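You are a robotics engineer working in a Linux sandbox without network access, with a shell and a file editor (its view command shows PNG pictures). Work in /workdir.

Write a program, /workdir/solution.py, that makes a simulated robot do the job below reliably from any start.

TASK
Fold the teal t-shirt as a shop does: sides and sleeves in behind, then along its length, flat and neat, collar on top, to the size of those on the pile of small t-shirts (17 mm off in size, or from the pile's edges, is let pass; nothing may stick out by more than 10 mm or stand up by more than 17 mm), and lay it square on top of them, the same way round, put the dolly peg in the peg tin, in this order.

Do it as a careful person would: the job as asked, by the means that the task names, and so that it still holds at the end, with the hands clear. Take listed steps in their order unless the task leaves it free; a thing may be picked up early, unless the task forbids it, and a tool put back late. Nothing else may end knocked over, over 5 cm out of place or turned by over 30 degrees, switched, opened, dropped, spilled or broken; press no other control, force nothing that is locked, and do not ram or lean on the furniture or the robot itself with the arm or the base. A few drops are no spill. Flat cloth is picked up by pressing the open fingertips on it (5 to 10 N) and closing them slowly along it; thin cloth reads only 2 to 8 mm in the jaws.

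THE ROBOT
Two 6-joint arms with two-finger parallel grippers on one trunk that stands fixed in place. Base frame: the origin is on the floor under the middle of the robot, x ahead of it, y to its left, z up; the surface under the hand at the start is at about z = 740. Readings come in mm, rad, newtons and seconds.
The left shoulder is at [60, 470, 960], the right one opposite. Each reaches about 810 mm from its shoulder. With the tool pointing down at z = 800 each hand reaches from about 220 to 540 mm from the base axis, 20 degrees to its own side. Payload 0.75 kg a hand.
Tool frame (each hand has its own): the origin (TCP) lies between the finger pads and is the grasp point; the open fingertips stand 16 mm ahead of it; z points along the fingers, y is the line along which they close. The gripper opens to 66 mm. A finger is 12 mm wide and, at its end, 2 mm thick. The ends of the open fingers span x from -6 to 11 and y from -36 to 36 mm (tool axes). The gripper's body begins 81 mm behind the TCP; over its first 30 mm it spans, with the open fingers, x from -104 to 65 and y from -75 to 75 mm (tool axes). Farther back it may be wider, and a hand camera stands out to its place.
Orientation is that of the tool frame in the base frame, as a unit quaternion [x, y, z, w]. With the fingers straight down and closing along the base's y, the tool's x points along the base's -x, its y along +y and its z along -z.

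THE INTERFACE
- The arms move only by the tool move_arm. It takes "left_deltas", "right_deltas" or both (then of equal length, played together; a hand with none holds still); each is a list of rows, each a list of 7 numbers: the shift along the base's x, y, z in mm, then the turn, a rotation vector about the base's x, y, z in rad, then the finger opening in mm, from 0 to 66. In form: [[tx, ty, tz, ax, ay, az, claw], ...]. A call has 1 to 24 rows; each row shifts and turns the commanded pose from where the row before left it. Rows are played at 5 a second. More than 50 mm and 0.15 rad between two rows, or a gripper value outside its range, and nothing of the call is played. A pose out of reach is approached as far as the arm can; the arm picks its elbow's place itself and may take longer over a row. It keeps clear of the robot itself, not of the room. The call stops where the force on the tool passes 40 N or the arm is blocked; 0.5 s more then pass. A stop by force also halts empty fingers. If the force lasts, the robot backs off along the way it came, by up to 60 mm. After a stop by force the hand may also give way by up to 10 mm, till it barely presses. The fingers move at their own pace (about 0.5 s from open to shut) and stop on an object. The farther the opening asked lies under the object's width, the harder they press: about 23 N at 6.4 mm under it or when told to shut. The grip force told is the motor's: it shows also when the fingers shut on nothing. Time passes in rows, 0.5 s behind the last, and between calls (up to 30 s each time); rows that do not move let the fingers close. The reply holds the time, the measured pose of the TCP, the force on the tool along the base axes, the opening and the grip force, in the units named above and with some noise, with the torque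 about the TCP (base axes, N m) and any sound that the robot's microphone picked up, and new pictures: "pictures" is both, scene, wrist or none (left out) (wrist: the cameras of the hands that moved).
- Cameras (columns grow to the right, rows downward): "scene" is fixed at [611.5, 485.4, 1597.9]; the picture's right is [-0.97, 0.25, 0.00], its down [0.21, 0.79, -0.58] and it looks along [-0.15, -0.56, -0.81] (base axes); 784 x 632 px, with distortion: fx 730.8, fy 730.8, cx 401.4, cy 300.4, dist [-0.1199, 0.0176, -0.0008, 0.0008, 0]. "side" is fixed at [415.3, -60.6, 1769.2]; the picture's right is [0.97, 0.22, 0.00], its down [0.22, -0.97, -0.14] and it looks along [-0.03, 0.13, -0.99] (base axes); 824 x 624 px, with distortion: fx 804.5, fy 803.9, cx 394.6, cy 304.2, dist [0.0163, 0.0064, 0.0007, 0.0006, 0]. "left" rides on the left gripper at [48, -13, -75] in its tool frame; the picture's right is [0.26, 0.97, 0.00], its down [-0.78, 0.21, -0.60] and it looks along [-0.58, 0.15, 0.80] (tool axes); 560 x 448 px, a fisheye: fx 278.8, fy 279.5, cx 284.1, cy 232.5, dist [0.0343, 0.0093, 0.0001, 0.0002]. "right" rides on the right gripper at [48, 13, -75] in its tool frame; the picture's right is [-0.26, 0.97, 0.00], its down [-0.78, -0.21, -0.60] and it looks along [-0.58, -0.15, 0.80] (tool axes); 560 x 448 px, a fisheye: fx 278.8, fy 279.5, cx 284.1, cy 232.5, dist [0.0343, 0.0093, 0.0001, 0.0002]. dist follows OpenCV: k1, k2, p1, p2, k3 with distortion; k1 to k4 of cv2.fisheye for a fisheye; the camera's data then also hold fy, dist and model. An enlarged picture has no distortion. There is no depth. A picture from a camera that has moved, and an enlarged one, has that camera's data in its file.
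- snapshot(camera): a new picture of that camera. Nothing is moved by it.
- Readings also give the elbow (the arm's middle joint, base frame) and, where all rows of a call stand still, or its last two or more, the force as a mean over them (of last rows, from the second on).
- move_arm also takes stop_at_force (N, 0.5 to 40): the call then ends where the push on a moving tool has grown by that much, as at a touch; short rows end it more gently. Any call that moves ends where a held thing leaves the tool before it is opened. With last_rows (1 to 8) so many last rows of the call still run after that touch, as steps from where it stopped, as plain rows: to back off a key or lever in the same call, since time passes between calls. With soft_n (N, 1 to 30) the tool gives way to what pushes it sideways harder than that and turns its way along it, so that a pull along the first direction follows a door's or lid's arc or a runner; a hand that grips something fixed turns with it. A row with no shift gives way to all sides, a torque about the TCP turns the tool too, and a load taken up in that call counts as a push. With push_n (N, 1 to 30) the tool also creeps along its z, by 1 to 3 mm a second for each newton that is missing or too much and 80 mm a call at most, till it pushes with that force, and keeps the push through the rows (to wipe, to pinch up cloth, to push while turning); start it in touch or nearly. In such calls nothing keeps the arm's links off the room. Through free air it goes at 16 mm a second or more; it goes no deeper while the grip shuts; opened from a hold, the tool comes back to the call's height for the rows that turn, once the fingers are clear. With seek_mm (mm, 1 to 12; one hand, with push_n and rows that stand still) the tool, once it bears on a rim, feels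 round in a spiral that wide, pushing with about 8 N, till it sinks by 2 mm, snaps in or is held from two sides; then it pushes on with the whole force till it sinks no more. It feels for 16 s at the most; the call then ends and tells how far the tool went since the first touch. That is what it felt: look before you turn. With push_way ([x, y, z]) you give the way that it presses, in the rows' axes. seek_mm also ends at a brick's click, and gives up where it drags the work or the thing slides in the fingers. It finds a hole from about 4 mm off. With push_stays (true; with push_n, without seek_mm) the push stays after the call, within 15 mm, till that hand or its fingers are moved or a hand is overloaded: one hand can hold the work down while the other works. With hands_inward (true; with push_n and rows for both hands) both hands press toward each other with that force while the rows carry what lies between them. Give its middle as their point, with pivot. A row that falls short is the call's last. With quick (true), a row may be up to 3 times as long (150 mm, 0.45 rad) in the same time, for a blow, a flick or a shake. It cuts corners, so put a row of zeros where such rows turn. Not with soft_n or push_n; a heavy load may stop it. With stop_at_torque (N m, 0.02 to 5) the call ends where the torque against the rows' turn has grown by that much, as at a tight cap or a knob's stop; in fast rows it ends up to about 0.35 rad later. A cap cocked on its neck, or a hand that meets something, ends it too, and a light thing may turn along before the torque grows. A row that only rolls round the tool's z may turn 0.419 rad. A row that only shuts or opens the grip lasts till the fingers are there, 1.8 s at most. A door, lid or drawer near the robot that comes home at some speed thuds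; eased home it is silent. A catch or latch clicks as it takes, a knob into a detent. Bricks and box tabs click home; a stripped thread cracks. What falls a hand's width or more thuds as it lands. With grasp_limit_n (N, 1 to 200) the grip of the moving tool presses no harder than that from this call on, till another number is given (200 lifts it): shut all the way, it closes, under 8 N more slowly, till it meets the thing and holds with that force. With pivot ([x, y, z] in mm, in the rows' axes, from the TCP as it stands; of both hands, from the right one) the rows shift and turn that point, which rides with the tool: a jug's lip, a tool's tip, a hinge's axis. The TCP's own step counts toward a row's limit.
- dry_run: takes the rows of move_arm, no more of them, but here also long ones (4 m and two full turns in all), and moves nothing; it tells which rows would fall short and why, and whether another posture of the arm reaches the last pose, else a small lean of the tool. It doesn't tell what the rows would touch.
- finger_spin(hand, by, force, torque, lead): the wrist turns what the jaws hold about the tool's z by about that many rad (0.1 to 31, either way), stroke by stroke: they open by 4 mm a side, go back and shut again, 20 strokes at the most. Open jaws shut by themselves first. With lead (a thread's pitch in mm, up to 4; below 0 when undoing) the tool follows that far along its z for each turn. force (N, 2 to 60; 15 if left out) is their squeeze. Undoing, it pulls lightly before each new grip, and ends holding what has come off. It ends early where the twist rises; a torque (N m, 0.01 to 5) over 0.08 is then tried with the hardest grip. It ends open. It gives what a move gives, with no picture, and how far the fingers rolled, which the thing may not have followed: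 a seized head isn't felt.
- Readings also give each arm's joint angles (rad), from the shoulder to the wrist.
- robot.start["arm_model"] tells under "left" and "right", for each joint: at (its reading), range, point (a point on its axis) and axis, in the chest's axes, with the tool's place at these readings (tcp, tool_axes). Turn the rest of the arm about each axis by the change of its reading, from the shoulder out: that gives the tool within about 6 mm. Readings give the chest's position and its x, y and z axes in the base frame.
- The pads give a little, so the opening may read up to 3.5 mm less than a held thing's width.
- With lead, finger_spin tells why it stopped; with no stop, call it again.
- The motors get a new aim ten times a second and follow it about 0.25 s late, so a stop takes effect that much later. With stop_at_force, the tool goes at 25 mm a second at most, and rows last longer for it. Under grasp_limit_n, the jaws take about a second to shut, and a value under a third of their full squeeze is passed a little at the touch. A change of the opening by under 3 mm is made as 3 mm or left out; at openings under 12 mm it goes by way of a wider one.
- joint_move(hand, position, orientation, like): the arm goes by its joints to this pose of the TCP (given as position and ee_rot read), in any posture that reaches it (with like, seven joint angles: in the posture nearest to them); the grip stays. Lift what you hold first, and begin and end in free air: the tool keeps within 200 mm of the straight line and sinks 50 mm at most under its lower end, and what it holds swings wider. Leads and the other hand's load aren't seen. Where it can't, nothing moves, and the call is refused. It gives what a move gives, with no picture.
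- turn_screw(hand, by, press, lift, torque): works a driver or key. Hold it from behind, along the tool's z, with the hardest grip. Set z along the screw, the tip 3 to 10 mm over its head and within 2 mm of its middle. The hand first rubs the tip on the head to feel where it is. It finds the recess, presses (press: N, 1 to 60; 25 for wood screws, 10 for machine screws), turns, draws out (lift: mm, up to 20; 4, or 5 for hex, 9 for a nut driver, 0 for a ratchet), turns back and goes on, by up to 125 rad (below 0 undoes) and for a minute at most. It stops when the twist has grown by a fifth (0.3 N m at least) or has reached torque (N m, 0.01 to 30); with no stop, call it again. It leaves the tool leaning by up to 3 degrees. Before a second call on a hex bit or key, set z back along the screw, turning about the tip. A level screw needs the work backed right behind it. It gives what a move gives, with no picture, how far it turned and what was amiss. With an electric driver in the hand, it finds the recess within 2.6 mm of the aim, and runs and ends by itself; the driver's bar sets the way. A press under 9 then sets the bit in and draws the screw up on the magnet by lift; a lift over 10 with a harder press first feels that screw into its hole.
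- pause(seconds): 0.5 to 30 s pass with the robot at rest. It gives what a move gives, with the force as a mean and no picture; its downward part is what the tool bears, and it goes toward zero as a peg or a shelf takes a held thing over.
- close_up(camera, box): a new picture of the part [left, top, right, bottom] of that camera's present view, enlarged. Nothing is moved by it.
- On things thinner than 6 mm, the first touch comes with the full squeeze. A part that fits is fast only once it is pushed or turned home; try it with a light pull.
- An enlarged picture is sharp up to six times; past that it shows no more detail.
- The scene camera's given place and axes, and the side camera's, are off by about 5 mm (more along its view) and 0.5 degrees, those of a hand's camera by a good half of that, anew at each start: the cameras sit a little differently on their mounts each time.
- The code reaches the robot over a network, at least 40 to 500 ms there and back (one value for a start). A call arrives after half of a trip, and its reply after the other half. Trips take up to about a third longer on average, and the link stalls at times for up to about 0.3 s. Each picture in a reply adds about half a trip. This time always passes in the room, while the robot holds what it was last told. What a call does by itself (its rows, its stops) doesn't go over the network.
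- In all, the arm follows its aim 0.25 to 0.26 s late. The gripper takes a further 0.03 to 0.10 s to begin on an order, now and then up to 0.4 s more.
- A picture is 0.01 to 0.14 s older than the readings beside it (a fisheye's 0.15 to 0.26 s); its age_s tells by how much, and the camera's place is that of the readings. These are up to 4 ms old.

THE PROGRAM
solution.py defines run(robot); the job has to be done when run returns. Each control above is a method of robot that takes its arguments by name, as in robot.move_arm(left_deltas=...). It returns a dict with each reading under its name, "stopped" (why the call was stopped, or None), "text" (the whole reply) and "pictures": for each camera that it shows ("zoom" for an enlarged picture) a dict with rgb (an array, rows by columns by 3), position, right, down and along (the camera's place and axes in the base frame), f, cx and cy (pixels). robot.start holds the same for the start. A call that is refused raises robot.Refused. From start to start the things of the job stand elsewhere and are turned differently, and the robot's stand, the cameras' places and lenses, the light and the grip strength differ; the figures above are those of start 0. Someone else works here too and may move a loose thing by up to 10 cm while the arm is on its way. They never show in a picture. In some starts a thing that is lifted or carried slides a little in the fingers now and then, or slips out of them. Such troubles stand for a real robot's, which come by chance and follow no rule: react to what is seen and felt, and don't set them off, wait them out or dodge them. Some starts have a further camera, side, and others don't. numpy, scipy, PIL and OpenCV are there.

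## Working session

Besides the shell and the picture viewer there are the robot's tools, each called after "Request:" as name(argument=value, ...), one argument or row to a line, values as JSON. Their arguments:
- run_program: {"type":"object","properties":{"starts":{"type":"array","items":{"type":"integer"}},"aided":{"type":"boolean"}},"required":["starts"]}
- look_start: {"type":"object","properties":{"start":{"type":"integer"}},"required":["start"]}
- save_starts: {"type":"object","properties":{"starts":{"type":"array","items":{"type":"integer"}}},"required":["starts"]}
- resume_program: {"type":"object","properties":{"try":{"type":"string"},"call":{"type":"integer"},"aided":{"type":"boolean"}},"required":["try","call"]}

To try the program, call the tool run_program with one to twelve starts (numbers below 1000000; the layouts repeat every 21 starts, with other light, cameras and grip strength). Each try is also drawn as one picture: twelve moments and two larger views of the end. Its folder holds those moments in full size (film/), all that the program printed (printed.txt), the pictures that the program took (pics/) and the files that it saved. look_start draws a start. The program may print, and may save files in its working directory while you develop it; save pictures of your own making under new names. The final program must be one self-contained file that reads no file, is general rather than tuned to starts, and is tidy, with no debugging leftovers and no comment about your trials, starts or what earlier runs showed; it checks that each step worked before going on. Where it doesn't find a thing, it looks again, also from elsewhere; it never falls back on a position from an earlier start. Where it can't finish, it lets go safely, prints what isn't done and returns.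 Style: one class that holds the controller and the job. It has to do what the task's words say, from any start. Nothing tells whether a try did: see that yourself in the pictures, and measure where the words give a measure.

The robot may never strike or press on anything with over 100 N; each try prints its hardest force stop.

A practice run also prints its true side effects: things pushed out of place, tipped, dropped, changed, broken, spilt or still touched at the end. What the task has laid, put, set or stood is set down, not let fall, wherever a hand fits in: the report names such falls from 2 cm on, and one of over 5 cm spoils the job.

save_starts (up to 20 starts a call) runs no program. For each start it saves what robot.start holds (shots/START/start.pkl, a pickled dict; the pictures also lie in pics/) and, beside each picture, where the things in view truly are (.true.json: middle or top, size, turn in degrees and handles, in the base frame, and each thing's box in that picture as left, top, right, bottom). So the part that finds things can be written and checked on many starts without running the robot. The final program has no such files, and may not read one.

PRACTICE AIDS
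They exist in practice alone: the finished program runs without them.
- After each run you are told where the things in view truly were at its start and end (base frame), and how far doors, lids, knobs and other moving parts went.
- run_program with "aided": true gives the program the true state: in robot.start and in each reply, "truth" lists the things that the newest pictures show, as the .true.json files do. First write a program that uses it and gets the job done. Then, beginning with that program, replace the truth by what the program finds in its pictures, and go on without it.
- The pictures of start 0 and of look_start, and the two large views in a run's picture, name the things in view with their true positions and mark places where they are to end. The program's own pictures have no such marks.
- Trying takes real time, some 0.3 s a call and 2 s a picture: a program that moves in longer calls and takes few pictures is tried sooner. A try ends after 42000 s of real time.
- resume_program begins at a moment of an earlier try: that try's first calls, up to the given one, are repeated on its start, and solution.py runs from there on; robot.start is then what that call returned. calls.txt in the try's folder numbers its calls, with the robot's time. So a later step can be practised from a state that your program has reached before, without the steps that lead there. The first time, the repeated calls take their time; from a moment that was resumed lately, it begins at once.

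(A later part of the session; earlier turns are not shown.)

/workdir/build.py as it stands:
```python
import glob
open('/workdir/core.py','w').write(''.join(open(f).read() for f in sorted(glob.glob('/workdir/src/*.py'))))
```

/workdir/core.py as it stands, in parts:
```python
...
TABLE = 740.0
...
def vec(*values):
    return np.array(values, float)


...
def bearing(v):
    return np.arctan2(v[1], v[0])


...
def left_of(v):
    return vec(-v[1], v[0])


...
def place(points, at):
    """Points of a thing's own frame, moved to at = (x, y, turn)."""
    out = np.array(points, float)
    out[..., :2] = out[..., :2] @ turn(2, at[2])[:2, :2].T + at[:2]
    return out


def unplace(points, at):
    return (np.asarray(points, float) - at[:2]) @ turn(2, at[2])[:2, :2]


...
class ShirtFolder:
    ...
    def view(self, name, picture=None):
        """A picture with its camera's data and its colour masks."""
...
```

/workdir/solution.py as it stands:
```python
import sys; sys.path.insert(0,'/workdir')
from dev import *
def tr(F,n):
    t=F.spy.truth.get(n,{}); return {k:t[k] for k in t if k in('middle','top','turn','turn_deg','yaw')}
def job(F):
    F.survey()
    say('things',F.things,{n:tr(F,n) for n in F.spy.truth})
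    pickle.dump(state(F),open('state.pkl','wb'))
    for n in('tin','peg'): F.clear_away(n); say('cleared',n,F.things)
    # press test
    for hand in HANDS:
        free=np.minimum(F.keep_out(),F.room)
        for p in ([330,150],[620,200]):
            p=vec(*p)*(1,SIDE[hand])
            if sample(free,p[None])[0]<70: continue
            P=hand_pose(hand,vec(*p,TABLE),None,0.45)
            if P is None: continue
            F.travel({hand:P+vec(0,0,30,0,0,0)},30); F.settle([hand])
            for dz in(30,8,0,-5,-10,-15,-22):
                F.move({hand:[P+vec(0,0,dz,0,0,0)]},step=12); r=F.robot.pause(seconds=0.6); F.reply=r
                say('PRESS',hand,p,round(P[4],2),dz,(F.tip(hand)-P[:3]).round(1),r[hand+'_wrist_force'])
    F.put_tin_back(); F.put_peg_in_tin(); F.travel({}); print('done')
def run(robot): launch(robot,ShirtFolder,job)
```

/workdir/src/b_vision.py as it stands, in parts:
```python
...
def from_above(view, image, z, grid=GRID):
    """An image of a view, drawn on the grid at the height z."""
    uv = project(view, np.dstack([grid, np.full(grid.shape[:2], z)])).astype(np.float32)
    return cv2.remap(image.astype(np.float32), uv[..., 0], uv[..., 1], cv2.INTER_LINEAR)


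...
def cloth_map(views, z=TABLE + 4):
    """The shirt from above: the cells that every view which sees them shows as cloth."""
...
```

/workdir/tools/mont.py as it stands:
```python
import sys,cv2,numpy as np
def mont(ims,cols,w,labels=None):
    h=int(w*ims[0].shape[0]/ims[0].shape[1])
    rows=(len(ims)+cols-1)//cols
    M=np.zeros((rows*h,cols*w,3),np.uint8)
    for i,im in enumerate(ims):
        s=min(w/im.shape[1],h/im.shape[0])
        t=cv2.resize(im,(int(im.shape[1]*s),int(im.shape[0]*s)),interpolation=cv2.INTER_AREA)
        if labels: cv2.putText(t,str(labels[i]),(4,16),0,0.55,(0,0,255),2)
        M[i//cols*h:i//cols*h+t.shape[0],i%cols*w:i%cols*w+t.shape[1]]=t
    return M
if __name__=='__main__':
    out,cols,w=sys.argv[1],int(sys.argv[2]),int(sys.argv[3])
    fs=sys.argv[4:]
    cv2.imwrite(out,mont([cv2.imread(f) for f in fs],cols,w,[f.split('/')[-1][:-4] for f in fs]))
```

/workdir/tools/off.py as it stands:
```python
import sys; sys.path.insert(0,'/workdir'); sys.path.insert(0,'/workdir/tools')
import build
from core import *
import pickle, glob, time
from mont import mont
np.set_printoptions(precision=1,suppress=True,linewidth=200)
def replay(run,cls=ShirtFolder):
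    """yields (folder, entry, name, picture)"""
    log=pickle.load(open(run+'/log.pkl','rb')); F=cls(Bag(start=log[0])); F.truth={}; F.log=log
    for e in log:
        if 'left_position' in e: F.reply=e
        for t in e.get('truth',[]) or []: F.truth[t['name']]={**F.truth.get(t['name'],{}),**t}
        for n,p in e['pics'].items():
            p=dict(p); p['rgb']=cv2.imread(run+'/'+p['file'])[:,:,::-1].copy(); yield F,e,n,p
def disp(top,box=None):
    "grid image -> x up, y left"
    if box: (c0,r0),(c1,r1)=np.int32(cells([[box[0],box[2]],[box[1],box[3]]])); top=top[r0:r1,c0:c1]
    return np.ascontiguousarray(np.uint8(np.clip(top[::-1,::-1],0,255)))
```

```bash
cd /workdir && cut -c1-200 runs/012_start3/out.txt | sed -n 8,36p; rm -f view/a.png; python tools/mont.py view/a.png 5 380 $(ls runs/012_start1/p*_right.jpg | head -10) $(ls runs/012_start13/p*_right.jpg | head -10)
```

```text
#17 look_from/travel t=28.2 real=2 l:[364. -55. 913.] t0.6 e=[-3.  1.  1.] Fz=-2 g=66.0
#19 look_from/travel t=31.1 real=2 l:[457. -23. 850.] t0.4 e=[-0.  2. -0.] Fz=3 g=66.0
#21 look_from/travel t=35.5 real=3 l:[ 300.  470. 1082.] t0.0 e=[0. 0. 2.] Fz=-6 g=66.0 r:[484. -94. 938.] t0.2 e=[-1.  0. -5.] Fz=-3 g=66.0
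#23 look_from/travel t=38.2 real=2 r:[472. -64. 852.] t0.1 e=[-0. -1. -4.] Fz=3 g=66.0
#25 look_from/travel t=40.2 real=1 r:[423.  30. 979.] t0.4 e=[0. 1. 2.] Fz=-0 g=66.0
#27 look_from/travel t=46.8 real=4 l:[ 338.  329. 1116.] t0.1 e=[-40. 144. -34.] Fz=-8 g=66.0 r:[ 400.  -80. 1058.] t0.1 e=[ 22. 105. -92.] Fz=-1 g=66.0
#28 look_from/travel t=50.1 real=3 l:[ 378.  184. 1151.] t0.1 e=[ 0. -1.  1.] Fz=-6 g=66.0 r:[ 377. -185. 1149.] t0.1 e=[-1.  0. -1.] Fz=-6 g=66.0
#31 look_from/travel t=54.0 real=3 l:[ 389.  377. 1182.] t0.2 e=[ -11. -179.  -28.] Fz=10 g=66.0 r:[ 390. -377. 1178.] t0.2 e=[-10. 179. -32.] Fz=6 g=66.0
#32 look_from/travel t=57.2 real=3 l:[ 401.  557. 1211.] t0.2 e=[1. 1. 1.] Fz=-12 g=66.0 r:[ 402. -557. 1208.] t0.2 e=[ 2. -1. -2.] Fz=-10 g=66.0
#35 look_from/travel t=62.3 real=3 r:[ 511. -595. 1126.] t0.2 e=[ 1.  1. -3.] Fz=-8 g=66.0
things {'tin': array([482.1, 104.5,   2.3]), 'peg': array([489.4, -51.1,   0.2]), 'pile': array([ 549. , -649.2,    3.8])} {'teal t-shirt': {}, 'dolly peg': {'yaw': -76.0}, 'peg tin': {'top': [475.0, 
#37 look_from/travel t=66.7 real=3 l:[464. 120. 994.] t0.1 e=[-1.  0. -0.] Fz=-7 g=66.0
#39 take/travel t=69.0 real=2 l:[445.  72. 814.] t0.0 e=[-1.  1.  1.] Fz=3 g=36.1
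#40 clear_away/take t=70.2 real=1 l:[445.  72. 768.] t0.0 e=[-1.  1.  0.] Fz=4 g=36.1
#41 clear_away/take t=71.2 real=1 l:[445.  73. 767.] t0.0 e=[-1.  1. -1.] Fz=7 g=2.4
#42 clear_away/bring t=76.0 real=6 l:[470. 621. 857.] t0.0 e=[-3. -0. -1.] Fz=-1 g=2.4
#43 clear_away/bring t=78.3 real=3 l:[471. 621. 768.] t0.0 e=[-3.  0.  0.] Fz=2 g=2.4
#44 clear_away/bring t=79.3 real=1 l:[471. 621. 768.] t0.0 e=[-3.  1. -0.] Fz=3 g=15.4
    !! ['heard: thud']
#45 clear_away/bring t=80.6 real=1 l:[471. 622. 839.] t0.0 e=[-2.  1.  1.] Fz=-6 g=15.4
#46 look_from/travel t=82.5 real=1 l:[452. 659. 995.] t0.1 e=[-0. -1.  1.] Fz=-6 g=66.0
#48 look_from/travel t=86.9 real=3 l:[ 415.  423. 1073.] t0.1 e=[ 37. 238. -77.] Fz=-5 g=66.0 r:[ 443. -390. 1136.] t0.1 e=[  65. -205.  -14.] Fz=5 g=66.0
#49 look_from/travel t=91.0 real=3 l:[ 378.  185. 1149.] t0.1 e=[ 0.  0. -1.] Fz=-11 g=66.0 r:[ 378. -184. 1147.] t0.1 e=[ 0.  1. -3.] Fz=-10 g=66.0
#52 look_from/travel t=95.6 real=3 l:[ 419.  417. 1073.] t0.1 e=[ -43. -232.   79.] Fz=5 g=66.0 r:[ 340. -328. 1112.] t0.0 e=[ 40. 142.  32.] Fz=4 g=66.0
#53 look_from/travel t=99.8 real=3 l:[462. 651. 994.] t0.1 e=[0. 1. 0.] Fz=-4 g=66.0 r:[ 300. -470. 1077.] t0.0 e=[ 0. -0. -3.] Fz=3 g=66.0
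#55 look_from/travel t=104.7 real=3 l:[ 400.  556. 1210.] t0.2 e=[ 0. -0. -0.] Fz=-12 g=66.0 r:[ 401. -556. 1207.] t0.2 e=[ 1. -0. -3.] Fz=-10 g=66.0
#58 look_from/travel t=108.9 real=3 l:[448. 674. 993.] t0.1 e=[-2.  0. -1.] Fz=4 g=66.0
#60 look_from/travel t=113.9 real=3 l:[ 459.  214. 1160.] t0.4 e=[-1. -1. -0.] Fz=-10 g=66.0 r:[ 462. -216. 1158.] t0.4 e=[ 2. -1. -2.] Fz=-8 g=66.0
#63 look_from/travel t=119.3 real=4 l:[450. 660. 994.] t0.1 e=[-2.  0.  0.] Fz=-3 g=66.0 r:[ 299. -471. 1077.] t0.0 e=[-1. -1. -3.] Fz=3 g=66.0
```

View /workdir/view/a.png

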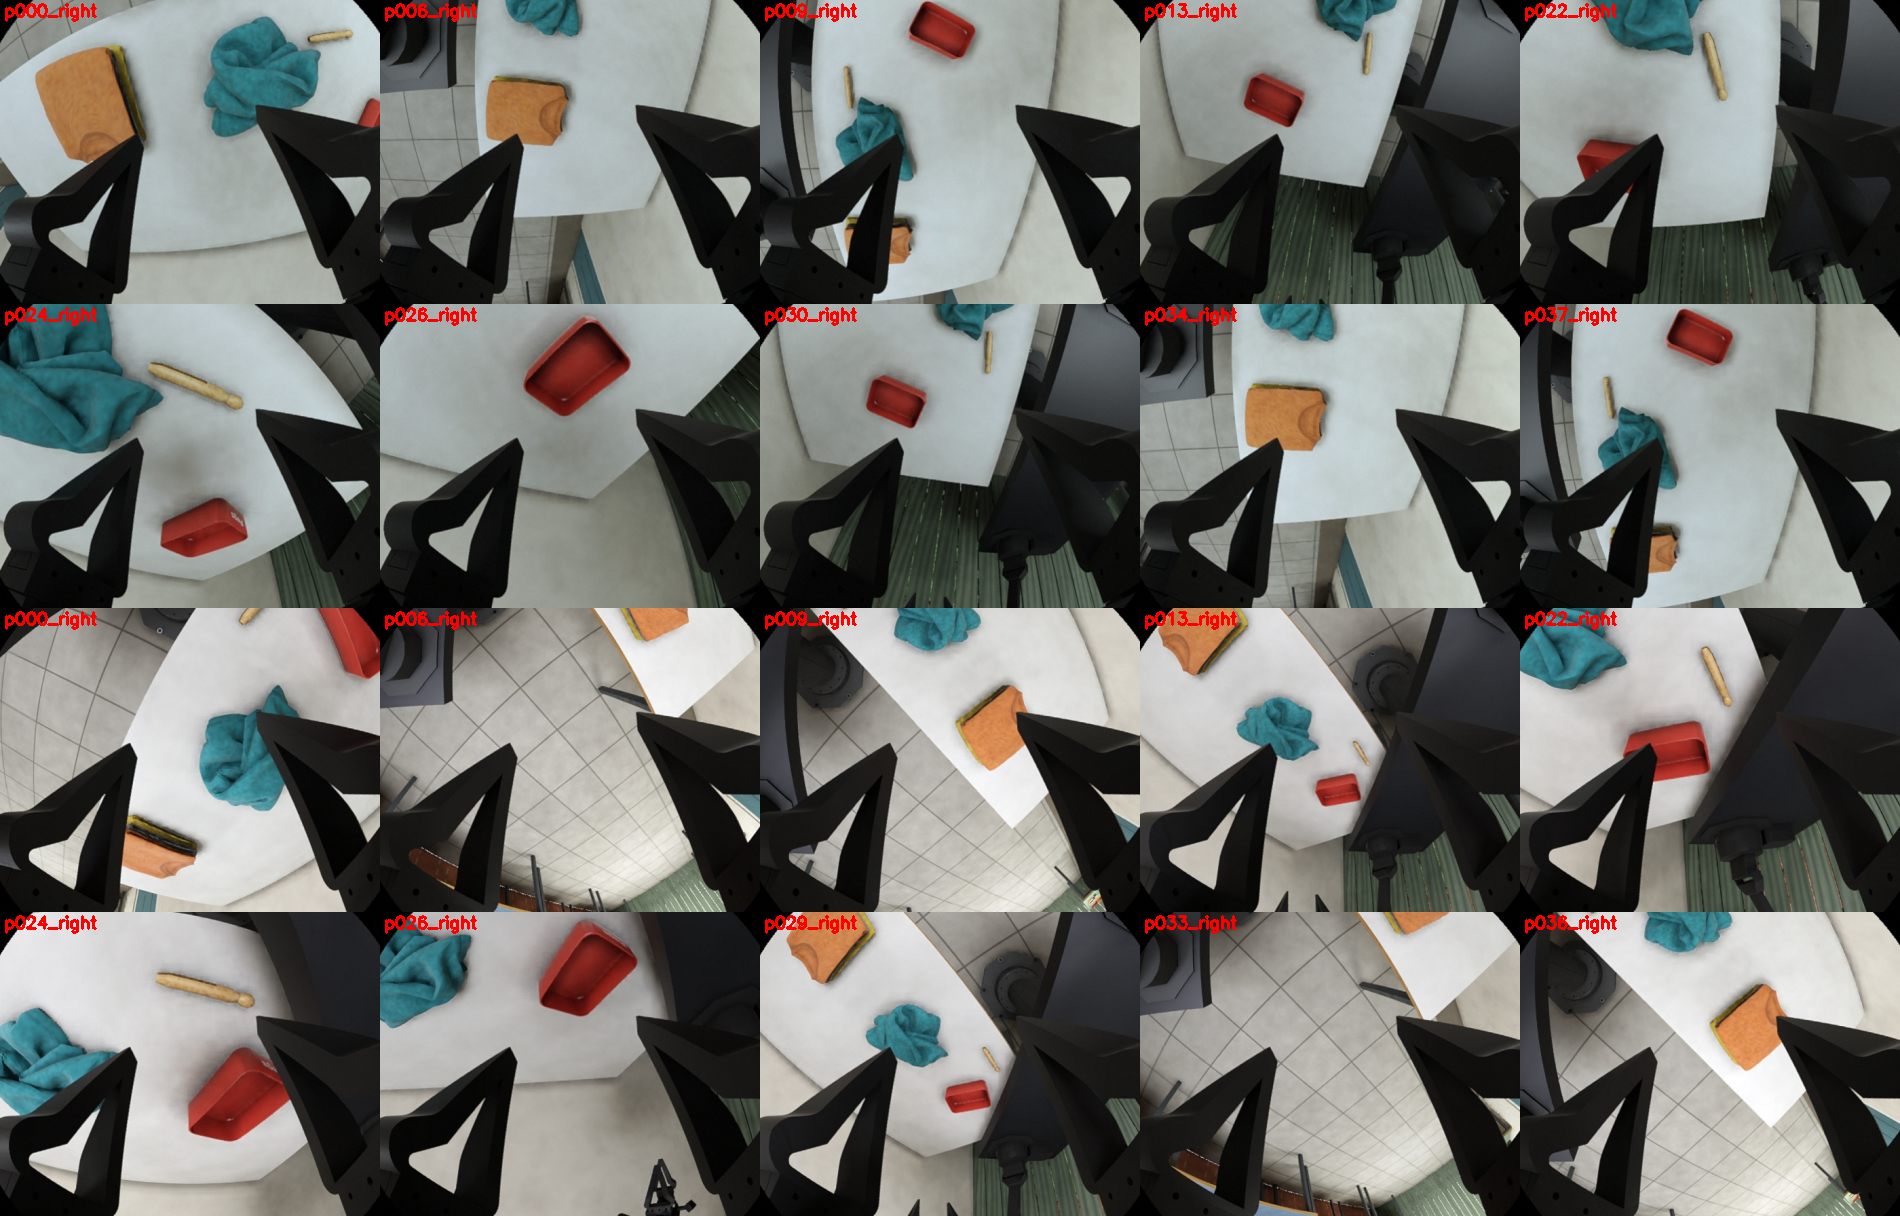

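```bash
cd /workdir && cat tools/seq.py; ls runs/008_start33 | head -60; cat lib.py | head -150
```

```text
import sys; sys.path.insert(0,'/workdir'); sys.path.insert(0,'/workdir/tools')
from cam import *; from mont import mont
# usage: out cam box res runs...
out,cam=sys.argv[1],sys.argv[2]; runs=sys.argv[3:]
rows=[]
for r in runs:
    log,cs=logcams(r)
    ims=[];lab=[]
    for c in cs:
        if c.name==cam and c.e['n']>8 and c.e['call'][0]=='snapshot':
            t=c.top(745,(150,800,-380,380),2.)[:,:,::-1].copy(); cv2.putText(t,r.split('start')[-1]+':'+str(c.e['n']),(4,16),0,.55,(0,0,255),2); ims.append(t)
    rows.append(ims)
n=max(len(r) for r in rows); z=np.zeros_like(rows[0][0])
cv2.imwrite(out,np.vstack([np.hstack(r+[z]*(n-len(r))) for r in rows]))
calls.txt
film
film.png
log.pkl
out.txt
p000_left.jpg
p000_right.jpg
p000_scene.jpg
p000_side.jpg
p007_side.jpg
p011_scene.jpg
p015_scene.jpg
p016_side.jpg
p017_left.jpg
p017_right.jpg
p018_left.jpg
p018_right.jpg
p019_scene.jpg
p023_scene.jpg
p024_side.jpg
p025_left.jpg
p025_right.jpg
p026_left.jpg
p026_right.jpg
p027_scene.jpg
p031_scene.jpg
p032_side.jpg
p034_right.jpg
p035_left.jpg
p035_right.jpg
p036_left.jpg
p036_right.jpg
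p037_left.jpg
p037_right.jpg
p037_scene.jpg
p040_scene.jpg
p041_side.jpg
p042_left.jpg
p042_right.jpg
p043_left.jpg
p043_right.jpg
p044_left.jpg
p044_right.jpg
p044_scene.jpg
p047_scene.jpg
p048_side.jpg
pics
printed.txt
probe.pkl
solution.py
import numpy as np, time, pickle, cv2, os
from scipy.spatial.transform import Rotation as Rot
from cam import Cam
np.set_printoptions(precision=1,suppress=True,linewidth=200)
TABLE=740.
SH={'left':np.array([60,470,960.]),'right':np.array([60,-470,960.])}
HANDS=('left','right')
A=lambda *a: np.array(a,float)
def unit(v): v=np.asarray(v,float); return v/max(np.linalg.norm(v),1e-9)
def wrap(a,p=2*np.pi): return (a+p/2)%p-p/2
def ang(v): return np.arctan2(v[1],v[0])
def toolR(yaw,tilt=0.,roll=0.):
    f=A(np.cos(yaw),np.sin(yaw),0); y=A(-f[1],f[0],0); z=np.sin(tilt)*f-np.cos(tilt)*A(0,0,1)
    return np.column_stack([np.cross(y,z),y,z])@Rot.from_rotvec([0,0,roll]).as_matrix()
def frame(P):
    R=toolR(*P[3:6]); return P[:3]-16*R[:,2],R
def radial(h,p): d=np.asarray(p)[:2]-SH[h][:2]; return np.arctan2(d[1],d[0])
def ik(h,p,R):
    w=p-199.7*R[:,2]-SH[h]; d=np.linalg.norm(w); r=np.hypot(w[0],w[1])
    L1,L2=305.9,300.
    dd=min(d,L1+L2-.01)
    el=np.arctan2(w[2],r)
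    a1=el+np.arccos(np.clip((L1*L1+dd*dd-L2*L2)/(2*L1*dd),-1,1)); a2=el-np.arccos(np.clip((L2*L2+dd*dd-L1*L1)/(2*L2*dd),-1,1))
    f=A(w[0]/r,w[1]/r,0); fore=np.cos(a2)*f+A(0,0,np.sin(a2))
    pitch=np.arccos(np.clip(fore@R[:,2],-1,1))
    ax=unit(np.cross(fore,R[:,2])); lat=A(-f[1],f[0],0)
    q4=np.arctan2(np.cross(lat,ax)@fore,lat@ax)
    q6=np.arctan2(np.cross(ax,R[:,1])@R[:,2],ax@R[:,1])
    return L1+L2-d,pitch,q6,np.pi/2-a1,q4
def ok(h,P,m=10):
    s,pi,q6,q2,q4=ik(h,*frame(P))
    return s>m and .2<pi<2.12 and abs(q6)<2.95 and -1.7<q2<1.2 and abs(q4)<1.9
def pose(h,tip,yaw=None,t0=0.,roll=0.,m=12,tmax=2.):
    yaw=radial(h,tip) if yaw is None else yaw
    for t in np.arange(t0,tmax,.03):
        P=A(*tip,yaw,t,roll)
        if ok(h,P,m): return P
    return None
def across(h,tip,close,tmax=.8,t0=0.,m=12):
    """pose at tip with the closing axis as near as possible to the angle close"""
    r=radial(h,tip); d=wrap(close+np.pi/2-r,np.pi)
    for u in np.linspace(1,0,11):
        P=pose(h,tip,r+d*u,tmax=tmax,t0=t0,m=m)
        if P is not None: return P
LOG=[None]
def say(*a):
    if LOG[0] is None: LOG[0]=open('out.txt','a')
    print(*a,file=LOG[0],flush=True)
class Bot:
    def __init__(s,robot):
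        s.r=robot; s.last=robot.start; s.log=[]; s.cmd={}; s.P={}; s.grip={}; s.n=0; s.truth={}; s.mode=0
        import re; s.start=int(re.search(r"start(\d+)",os.getcwd()).group(1)); s.run=int(os.path.basename(os.getcwd())[:3])
        s.note(robot.start,'start',{},0)
        for h in SH:
            s.sync(h); s.grip[h]=66. if s.last[h+'_finger_gap']>60 else (0. if s.last[h+'_gripper_force']>5 else s.last[h+'_finger_gap'])
            p,R=s.cmd[h]; tip=p+16*R[:,2]; yaw=ang(R[:,1])-np.pi/2; r=radial(h,tip); yaw=r+wrap(yaw-r)
            s.P[h]=A(*tip,yaw,np.arctan2(R[:2,2]@[np.cos(yaw),np.sin(yaw)],-R[2,2]),0)
    def read(s,h): return np.array(s.last[h+'_position']),Rot.from_quat(s.last[h+'_ee_rot']).as_matrix()
    def tip(s,h): p,R=s.read(h); return p+16*R[:,2]
    def sync(s,h):
        s.cmd[h]=s.read(h)
        if h in s.P: s.P[h]=A(*s.tip(h),*s.P[h][3:])
    def note(s,r,name,kw,dt):
        if 'left_position' in r: s.last=r
        for t in r.get('truth',[]) or []: s.truth[t['name']+('_top' if 'top' in t else '')]=t
        e={k:v for k,v in r.items() if k!='pictures'}; e['call']=(name,kw); e['n']=s.n; e['dt']=dt; e['cmd']=dict(s.cmd)
        e['pics']={}
        for c,p in r.get('pictures',{}).items():
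            e['pics'][c]={k:v for k,v in p.items() if k!='rgb'}; e['pics'][c]['file']=f'p{s.n:03d}_{c}.jpg'
            cv2.imwrite(e['pics'][c]['file'],p['rgb'][:,:,::-1],[cv2.IMWRITE_JPEG_QUALITY,98,cv2.IMWRITE_JPEG_SAMPLING_FACTOR,cv2.IMWRITE_JPEG_SAMPLING_FACTOR_444])
        s.log.append(e); pickle.dump(s.log,open('log.pkl','wb'))
    def call(s,name,**kw):
        t=time.time(); r=getattr(s.r,name)(**kw); s.n+=1; s.note(r,name,kw,time.time()-t)
        if name=='move_arm':
            o=f"#{s.n} t={r['time_s']} real={time.time()-t:.0f}"
            for h in SH:
                if h+'_deltas' in kw: o+=f" {h[0]}:{s.tip(h)} e={np.array(r[h+'_position'])-s.cmd[h][0]} F={np.array(r[h+'_wrist_force'])} gap={r[h+'_finger_gap']}"
            say(o)
            x=[l for l in r['text'].split('\n') if not l.startswith(('left_','right_','chest','time','left joints','right joints','stops so'))]
            if x: say('    ',x)
        return r
    def path(s,W,step=45,rot=.14,**kw):
        """W: hand -> list of (pose,grip[,step])"""
        rows={h:[] for h in W}; ends={h:[] for h in W}; P={h:s.P[h] for h in W}; cur={h:s.cmd[h] for h in W}
        for i in range(len(next(iter(W.values())))):
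            Q={h:P[h] if W[h][i][0] is None else W[h][i][0] for h in W}; st=min(W[h][i][2] if len(W[h][i])>2 else step for h in W)
            n=1
            for h in W:
                d=Q[h]-P[h]; n=max(n,int(np.ceil(max(np.linalg.norm(d[:3])/st,np.hypot(d[4],abs(d[3]-d[5]*np.cos(Q[h][4]))+abs(d[5]*np.sin(Q[h][4])))/(rot-.01))-1e-6)))
                if W[h][i][1] is not None: s.grip[h]=W[h][i][1]
            for k in range(1,n+1):
                seg={}; m=1
                for h in W:
                    X=P[h]+(Q[h]-P[h])*k/n
                    if k<n and not ok(h,X,3):
                        Y=pose(h,X[:3],X[3],X[4],X[5],m=3,tmax=X[4]+.5); X=X if Y is None else Y
                    f=frame(X); d=f[0]-cur[h][0]; a=Rot.from_matrix(f[1]@cur[h][1].T).as_rotvec(); seg[h]=(d,a,cur[h],X); cur[h]=f
                    m=max(m,int(np.ceil(max(np.linalg.norm(d)/49.5,np.linalg.norm(a)/.149))))
                for h,(d,a,c,X) in seg.items():
                    for j in range(1,m+1):
                        rows[h].append([*map(float,d/m),*map(float,a/m),float(s.grip[h])]); ends[h].append(((c[0]+d*j/m,Rot.from_rotvec(a*j/m).as_matrix()@c[1]),X))
            P=Q
        N=len(next(iter(rows.values()))); pics=kw.pop('pictures',None)
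        for i in range(0,N,24):
            k=dict(kw)
            if pics and i+24>=N: k['pictures']=pics
            for h in W: k[h+'_deltas']=rows[h][i:i+24]; s.cmd[h],s.P[h]=ends[h][min(i+24,N)-1]
            r=s.call('move_arm',**k)
            s.cut=bool(r['stopped']) or 'out of reach' in r['text']
            if s.cut or 'push_n' in kw:
                for h in W:
                    if s.cut: s.P[h]=min(ends[h][i:i+24],key=lambda e:np.linalg.norm(e[0][0]-s.read(h)[0])+300*Rot.from_matrix(e[0][1].T@s.read(h)[1]).magnitude())[1]
                    s.sync(h)
                if s.cut: break
        return r
    def go(s,h,P=None,g=None,**kw): return s.path({h:[(P,g)]},**kw)
    def snap(s,*cams):
        return [s.call('snapshot',camera=c)['pictures'][c] for c in cams]
    def shirt(s):
        t=s.truth['teal t-shirt']; say('   shirt',t['own_corners'],t['neck'],t['lies_open'],t['top_z'],{k:v for k,v in t.items() if k not in('own_corners','neck','lies_open','top_z','name','centre','corners','box')}); return np.array(t['own_corners']+[t['neck']])
    # ---- cloth
    def at(s,h,tip,t0=None):
        """same heading as now, at another place"""
        P=s.P[h]; r=radial(h,tip); d=P[3]-r
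        for u in np.linspace(1,0,11):
            Q=pose(h,tip,r+d*u,t0=0 if t0 is None else t0,tmax=np.interp(tip[2],[745,850,1100],[.8,1.1,2.]))
            if Q is not None: return Q
        say('UNREACHABLE',h,tip); return A(*tip,r,.8,0)
    def settle(s,hs,ax=(1,1,0)):
        W={}
        for h in hs:
            e=(s.tip(h)-s.P[h][:3])*ax; s.cmd[h]=(s.cmd[h][0]+e,s.cmd[h][1]); W[h]=[(None,None)]
        return s.path(W)
    def pinch(s,G,g=50,z=TABLE,push=6,pic=None,t0=0.):
        """G: hand -> (xy, closing angle)"""
        W={}
        for h,(xy,close) in G.items():
            P=across(h,A(*xy,z+100),close,m=8,tmax=.85,t0=t0)
            if P is None: say('UNREACHABLE pinch',h,xy); P=A(*xy,z+100,radial(h,xy),.85,0)
            Q=pose(h,A(*xy,z),P[3],P[4],m=8,tmax=.9); Q=P if Q is None else Q; P[4]=Q[4]
            up=s.P[h].copy(); up[2]=max(up[2],z+100)
            W[h]=[(up,g),(P,g),(A(*xy,z+4,*P[3:]),g,35)]
        s.path(W,pictures=pic)
        if len(G)==1 or s.mode==0: s.path({h:[(None,g),(None,0)] for h in G},push_n=push,push_way=[0,0,-1],pictures=pic)
        else: s.path({h:[(s.P[h]+A(0,0,-14,0,0,0),g),(None,0)] for h in G},pictures=pic)
    def carry(s,T,step=45,**kw):
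        return s.path({h:[(s.at(h,A(*t)),None) for t in L] for h,L in T.items()},step=step,**kw)
    def release(s,hs,g=40,up=110,**kw):
        s.path({h:[(None,g),(s.P[h]+A(0,0,up,0,0,0),g)] for h in hs},**kw)
    def look(s,c=(450,-30),cams=('scene','side')):
```

```bash
cd /workdir && rm -f view/a.png; python tools/seq.py view/a.png side runs/008_start{33,54,0,12,21} 2>&1 | tail -3; sed -n 1,200p runs/008_start33/solution.py
```

```text
import sys; sys.path.insert(0,'/workdir')
from lib import *
SG={'left':1,'right':-1}
def probe(b,n):
    rng=np.random.default_rng(b.start); out=[]
    while len(out)<n:
        c=A(rng.uniform(350,500),rng.uniform(-50,50),rng.uniform(800,1000)); a=rng.uniform(.2,np.pi-.2); u=A(np.cos(a),np.sin(a),0)
        P={h:A(*(c+u*SG[h]*170),radial(h,c)+rng.uniform(-1.3,1.3),rng.uniform(0,.8),0) for h in HANDS}
        if not all(ok(h,P[h]) and ok(h,P[h]-A(*u*SG[h]*130,0,0,0)) for h in HANDS): continue
        rows={}
        for h in HANDS:
            f=frame(P[h]); d=f[0]-b.cmd[h][0]; r=Rot.from_matrix(f[1]@b.cmd[h][1].T).as_rotvec()
            rows[h+'_deltas']=[[*map(float,d),*map(float,r),30.]]+[[*map(float,-u*SG[h]*6),0,0,0,30.]]*23
        r=b.r.dry_run(**rows); out.append((P,u,r['text']))
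    pickle.dump(out,open('probe.pkl','wb')); say(out[0][2], {k:v for k,v in r.items() if k not in('text','pictures')})
def clear(b,yl):
    h='left'; t=b.truth['dolly peg']; p=A(*t['centre'][:2],743); P=across(h,p,np.radians(t['yaw']))
    b.path({h:[(P+A(0,0,100,0,0,0),50),(P,50,30),(None,0)]})
    q=A(360,yl-45,743); Q=across(h,q,np.pi/2)
    b.path({h:[(P+A(0,0,25,0,0,0),0),(Q+A(0,0,25,0,0,0),0),(Q,0,15),(None,35),(Q+A(0,0,130,0,0,0),35)]})
    t=b.truth['peg tin']; a=np.radians(t['yaw']); n=A(-np.sin(a),np.cos(a)); n=-n*np.sign(n[0]); p=A(*(t['centre'][:2]+n*73),768)
    n2=A(np.cos(a),np.sin(a)); n2*=np.sign(n2[1]); p=A(*(t['centre'][:2]+n2*48+n*20),768); P=across(h,p,ang(n2),t0=.3)
    b.path({h:[(P+A(0,0,100,0,0,0),30),(P,30,30),(None,0)]})
    Q=pose(h,A(700,yl-35,768),P[3],P[4]); P[4]=P[4]
    b.path({h:[(P+A(0,0,8,0,0,0),0),(Q+A(0,0,8,0,0,0),0,30),(Q,0),(None,25),(Q+A(0,0,130,0,0,0),25)]})
def lay(b,w,y0,toward=True,H=440,x_end=None,shake=False):
    T=lambda L:{h:[(x,y0+SG[h]*w,z) for x,z in L] for h in HANDS}
    if toward: L=[(630,740+H),(610,740+H-70),(x_end+90,810),(x_end,756)]
    else: L=[(300,740+H),(320,740+H-70),(x_end-90,810),(x_end,756)]
    b.carry({h:[b.P[h][:3]+A(0,0,90),(470,y0+SG[h]*w,740+H)] for h in HANDS},pictures='scene')
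    b.carry(T(L)); b.release(HANDS)
def axes(K):
    m=(K[0,:2]+K[1,:2])/2; u=unit(K[4,:2]-m); return m,u,A(-u[1],u[0])
def fold(b,K,side,v):
    m,u,n=axes(K); n=n*np.sign(n[0])*side
    H=max(K[:2,:2],key=lambda p:p@n); S=max(K[2:4,:2],key=lambda p:p@n)
    pts=[H-n*12+u*(18 if v%2 else 40),S-n*(25 if v%2 else 45)-u*25]; pts.sort(key=lambda p:-p[1])
    b.pinch({h:(p,ang(n)) for h,p in zip(HANDS,pts)},g=40,pic='wrist')
    T={}
    for h,p in zip(HANDS,pts):
        d=(p-m)@n-88; T[h]=[(*(p-n*d*(1-np.cos(a))),750+max(d-12,10)*np.sin(a)*.85+(6 if a>2 else 0)) for a in np.linspace(0,np.pi,7)[1:]]
    b.carry(T,step=40,pictures='both'); b.release(HANDS,g=25)
def run(robot):
    b=Bot(robot); v={7:0,28:1,49:2,12:3,33:4,54:5,6:0,27:1,48:2,0:3,21:4,8:5}[b.start]; b.mode=v//3
    b.look(cams=()); probe(b,25)
    clear(b,{0:400,6:445,7:505,8:395,12:520}[b.start%21]); b.look(cams=('side',))
    K=b.shirt(); t=b.truth['teal t-shirt']; c=np.array(t['centre'])[:2]
    a=ang(K[4,:2]-c)-ang(A(5,115)); R=np.array([[np.cos(a),-np.sin(a)],[np.sin(a),np.cos(a)]])
    tipA=c+R@A(-22,122); tipB=c+R@A(80,-85)
    b.pinch({'left':(tipA,ang(tipA-c)+np.pi/2),'right':(tipB,ang(tipB-c)+np.pi/2)},g=60,t0=.5)
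    b.path({h:[(b.P[h]+A(0,SG[h]*12,40,0,0,0),None)] for h in HANDS})
    lay(b,125,20,x_end=290); K=b.look()
    if v%3:
        m,u,n=axes(K); Hs=sorted(K[:2,:2],key=lambda p:-p[1]); e=unit(Hs[0]-Hs[1])
        b.pinch({h:(p+u*14-e*SG[h]*14,ang(u)) for h,p in zip(HANDS,Hs)},g=45,pic='wrist',t0=.3)
        lay(b,132,0,x_end=290); K=b.look()
    if v%3==2:
        pass
    best=None
    m,u,n=axes(K)
    for sd in(1,-1):
        H=max(K[:2,:2],key=lambda p:p@n*sd); S=max(K[2:4,:2],key=lambda p:p@n*sd); pts=[H-n*sd*14+u*14,S-n*sd*18-u*15]
        for o in(pts,pts[::-1]):
            far=max(np.linalg.norm(p-SH[h][:2]) for h,p in zip(HANDS,o))
            if best is None or far<best[0]: best=(far,o,n*sd,o is pts)
    far,o,nn,hemleft=best; say('side',best)
    up=(K[1,:2]-K[0,:2])@n>0; say('H2 left of axis',up)
    b.pinch({h:(p,ang(nn)) for h,p in zip(HANDS,o)},g=45,pic='wrist',t0=.2)
    e=o[0]-o[1]; keep=(e[0]*nn[1]-e[1]*nn[0])>0
    faceup=not up
    toward=(keep!=faceup); say('keep',keep,'faceup',faceup,'toward',toward)
    lay(b,158,-20,toward,H=470,x_end=300 if toward else 630); K=b.look()
    b.go('right',pose('right',(440,-120,1150),t0=.3,roll=-1.5)); b.snap('right')
    for side in((1,-1) if v%2 else(-1,1)):
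        fold(b,K,side,v); b.look()
```

View /workdir/view/a.png

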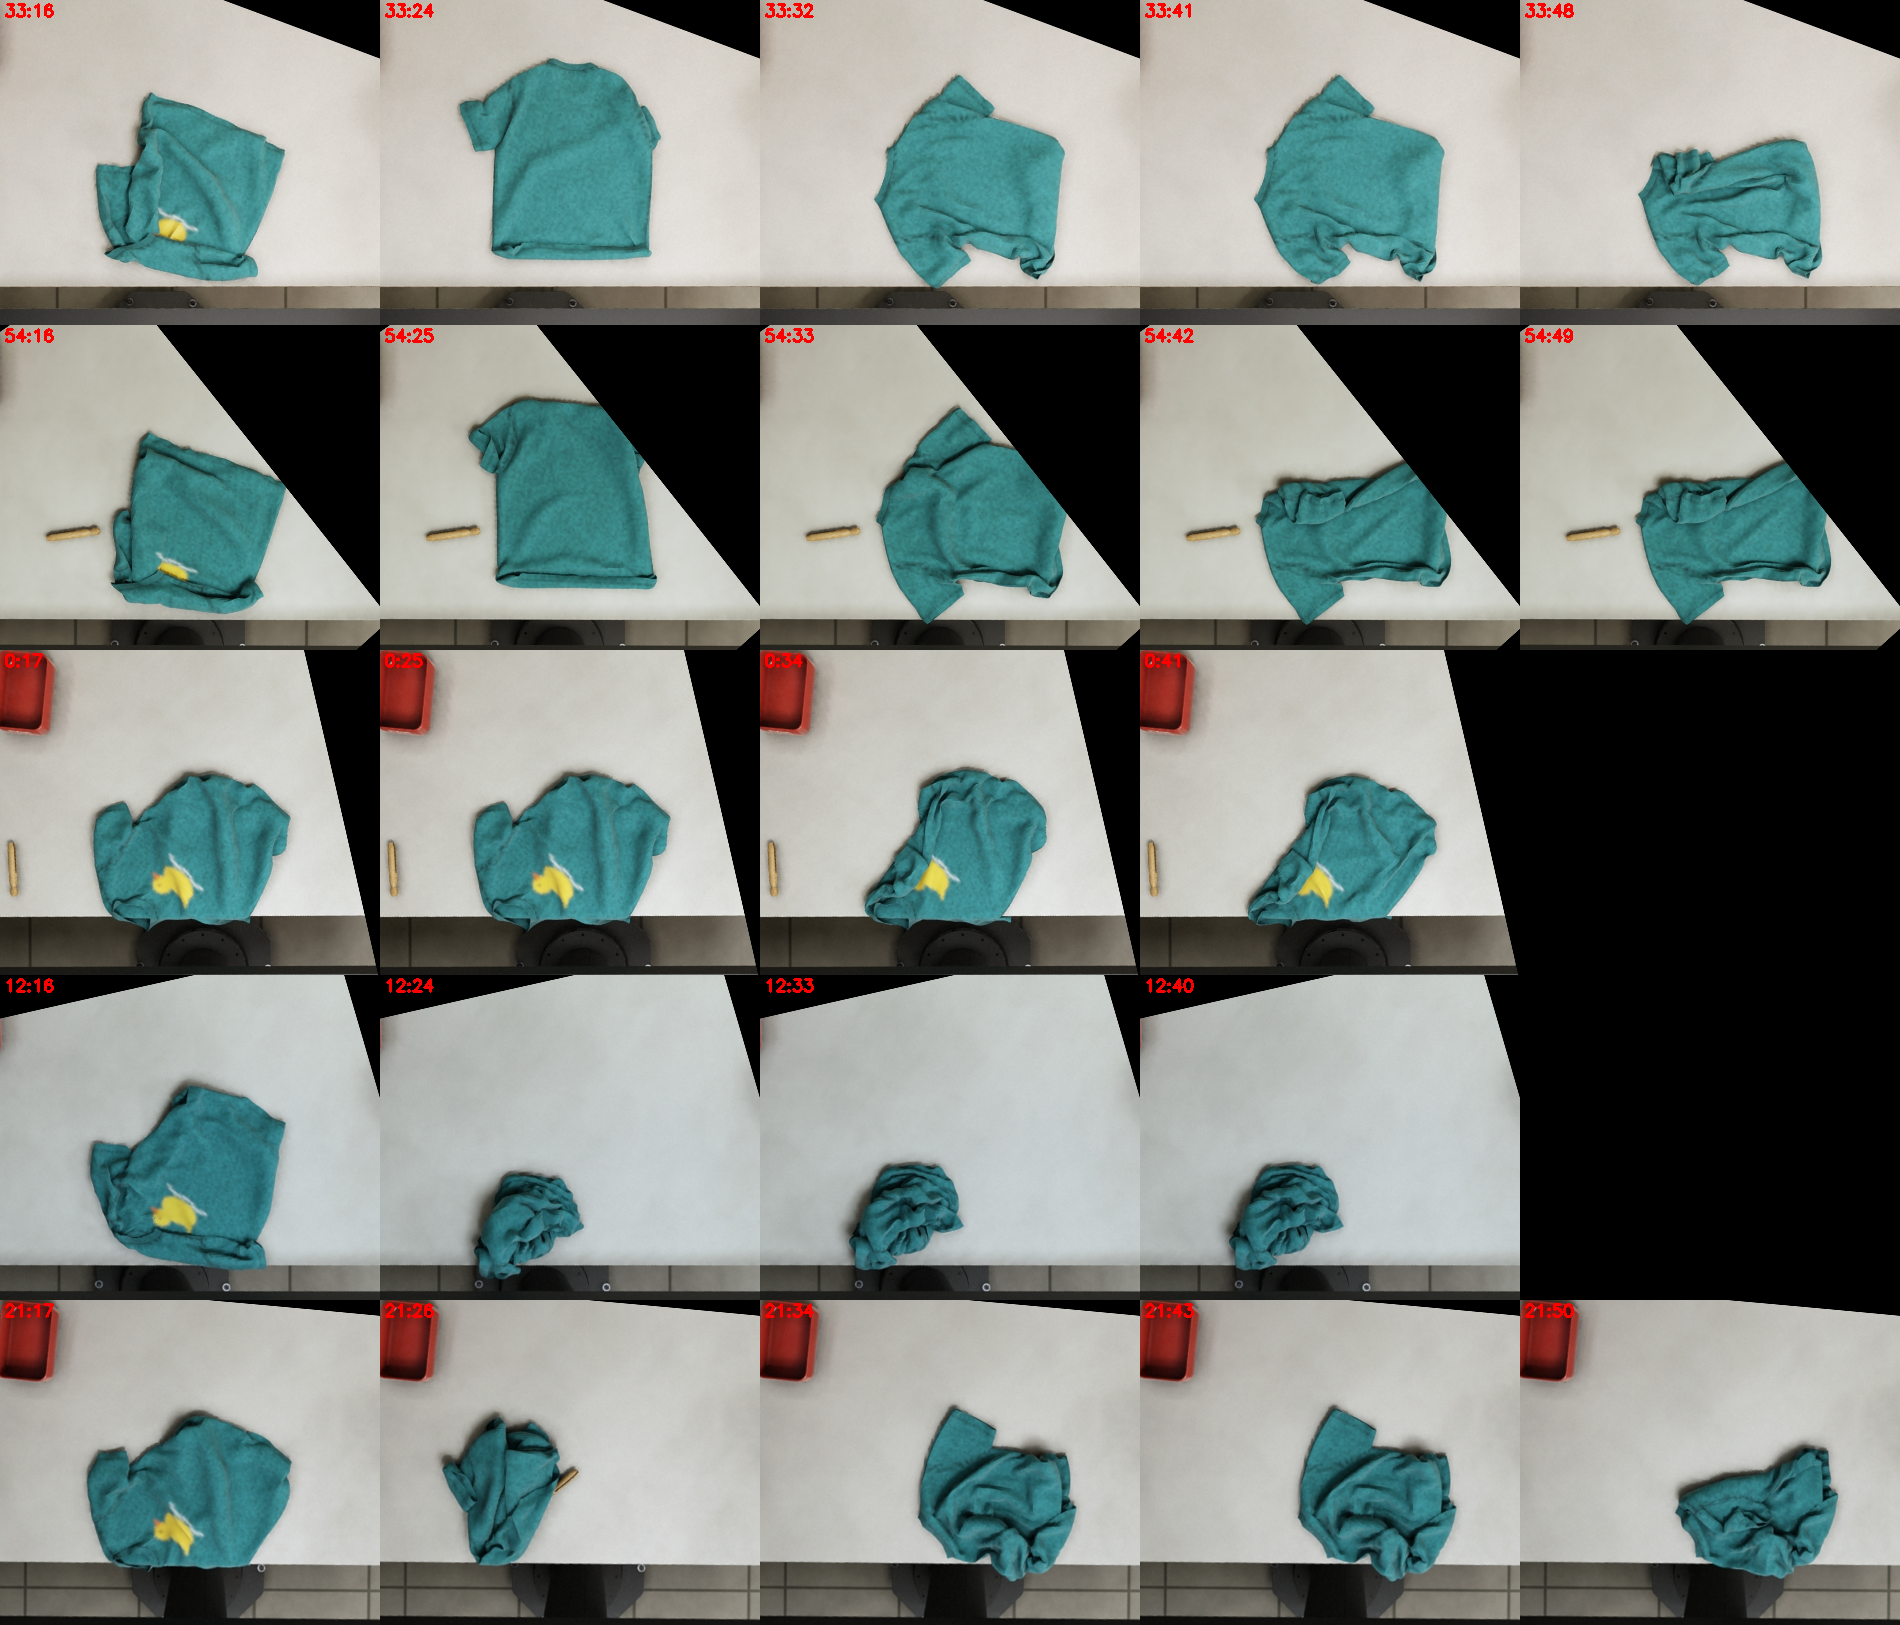

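```bash
cd /workdir && cat > tools/t5.py <<'E'
from off import *
ims=[]
for run,ns in (('runs/008_start33',(24,32)),('runs/008_start54',(33,))):
    for F,e,n,p in replay(run):
        if n=='side' and e['n'] in ns:
            v=F.view(n,p); c=cloth_map([v]); t=F.truth['teal t-shirt']; K=np.array(t['own_corners']+[t['neck']])
            m=K[:2,:2].mean(0); u=left_of(K[1,:2]-K[0,:2]); u=u*np.sign(u@(K[4,:2]-m)); at=vec(*m,bearing(u))
            print(unplace(K[:,:2],at).round(),K[:,2],t['top_z'],t['lies_open'],c.area)
            g=np.stack(np.meshgrid(np.arange(450,-50,-1.),np.arange(300,-300,-1.),indexing='ij'),-1)
            im=np.uint8(from_above(v,v.rgb,TABLE+4,place(g,at)))[:,:,::-1].copy()
            im[::50]//=2; im[:,::50]//=2
            for k in unplace(K[:,:2],at): cv2.circle(im,(int(300-k[1]),int(450-k[0])),3,(0,0,255),-1)
            ims.append(im)
cv2.imwrite('view/a.png',np.hstack(ims))
E
rm -f view/a.png; python tools/t5.py
```

```text
[[   0. -135.]
 [  -0.  135.]
 [ 286.  219.]
 [ 265. -127.]
 [ 366.   10.]] [755. 762. 748. 741. 742.] 773.0 0.8 122148.0
[[   0.  -96.]
 [  -0.   96.]
 [ 198.  114.]
 [ 159. -293.]
 [ 292. -108.]] [750. 764. 745. 741. 742.] 775.0 0.69 104740.0
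[[   0. -101.]
 [  -0.  101.]
 [ 244.  109.]
 [ 122. -289.]
 [ 286. -141.]] [742. 746. 745. 741. 743.] 778.0 0.7 101748.0
```

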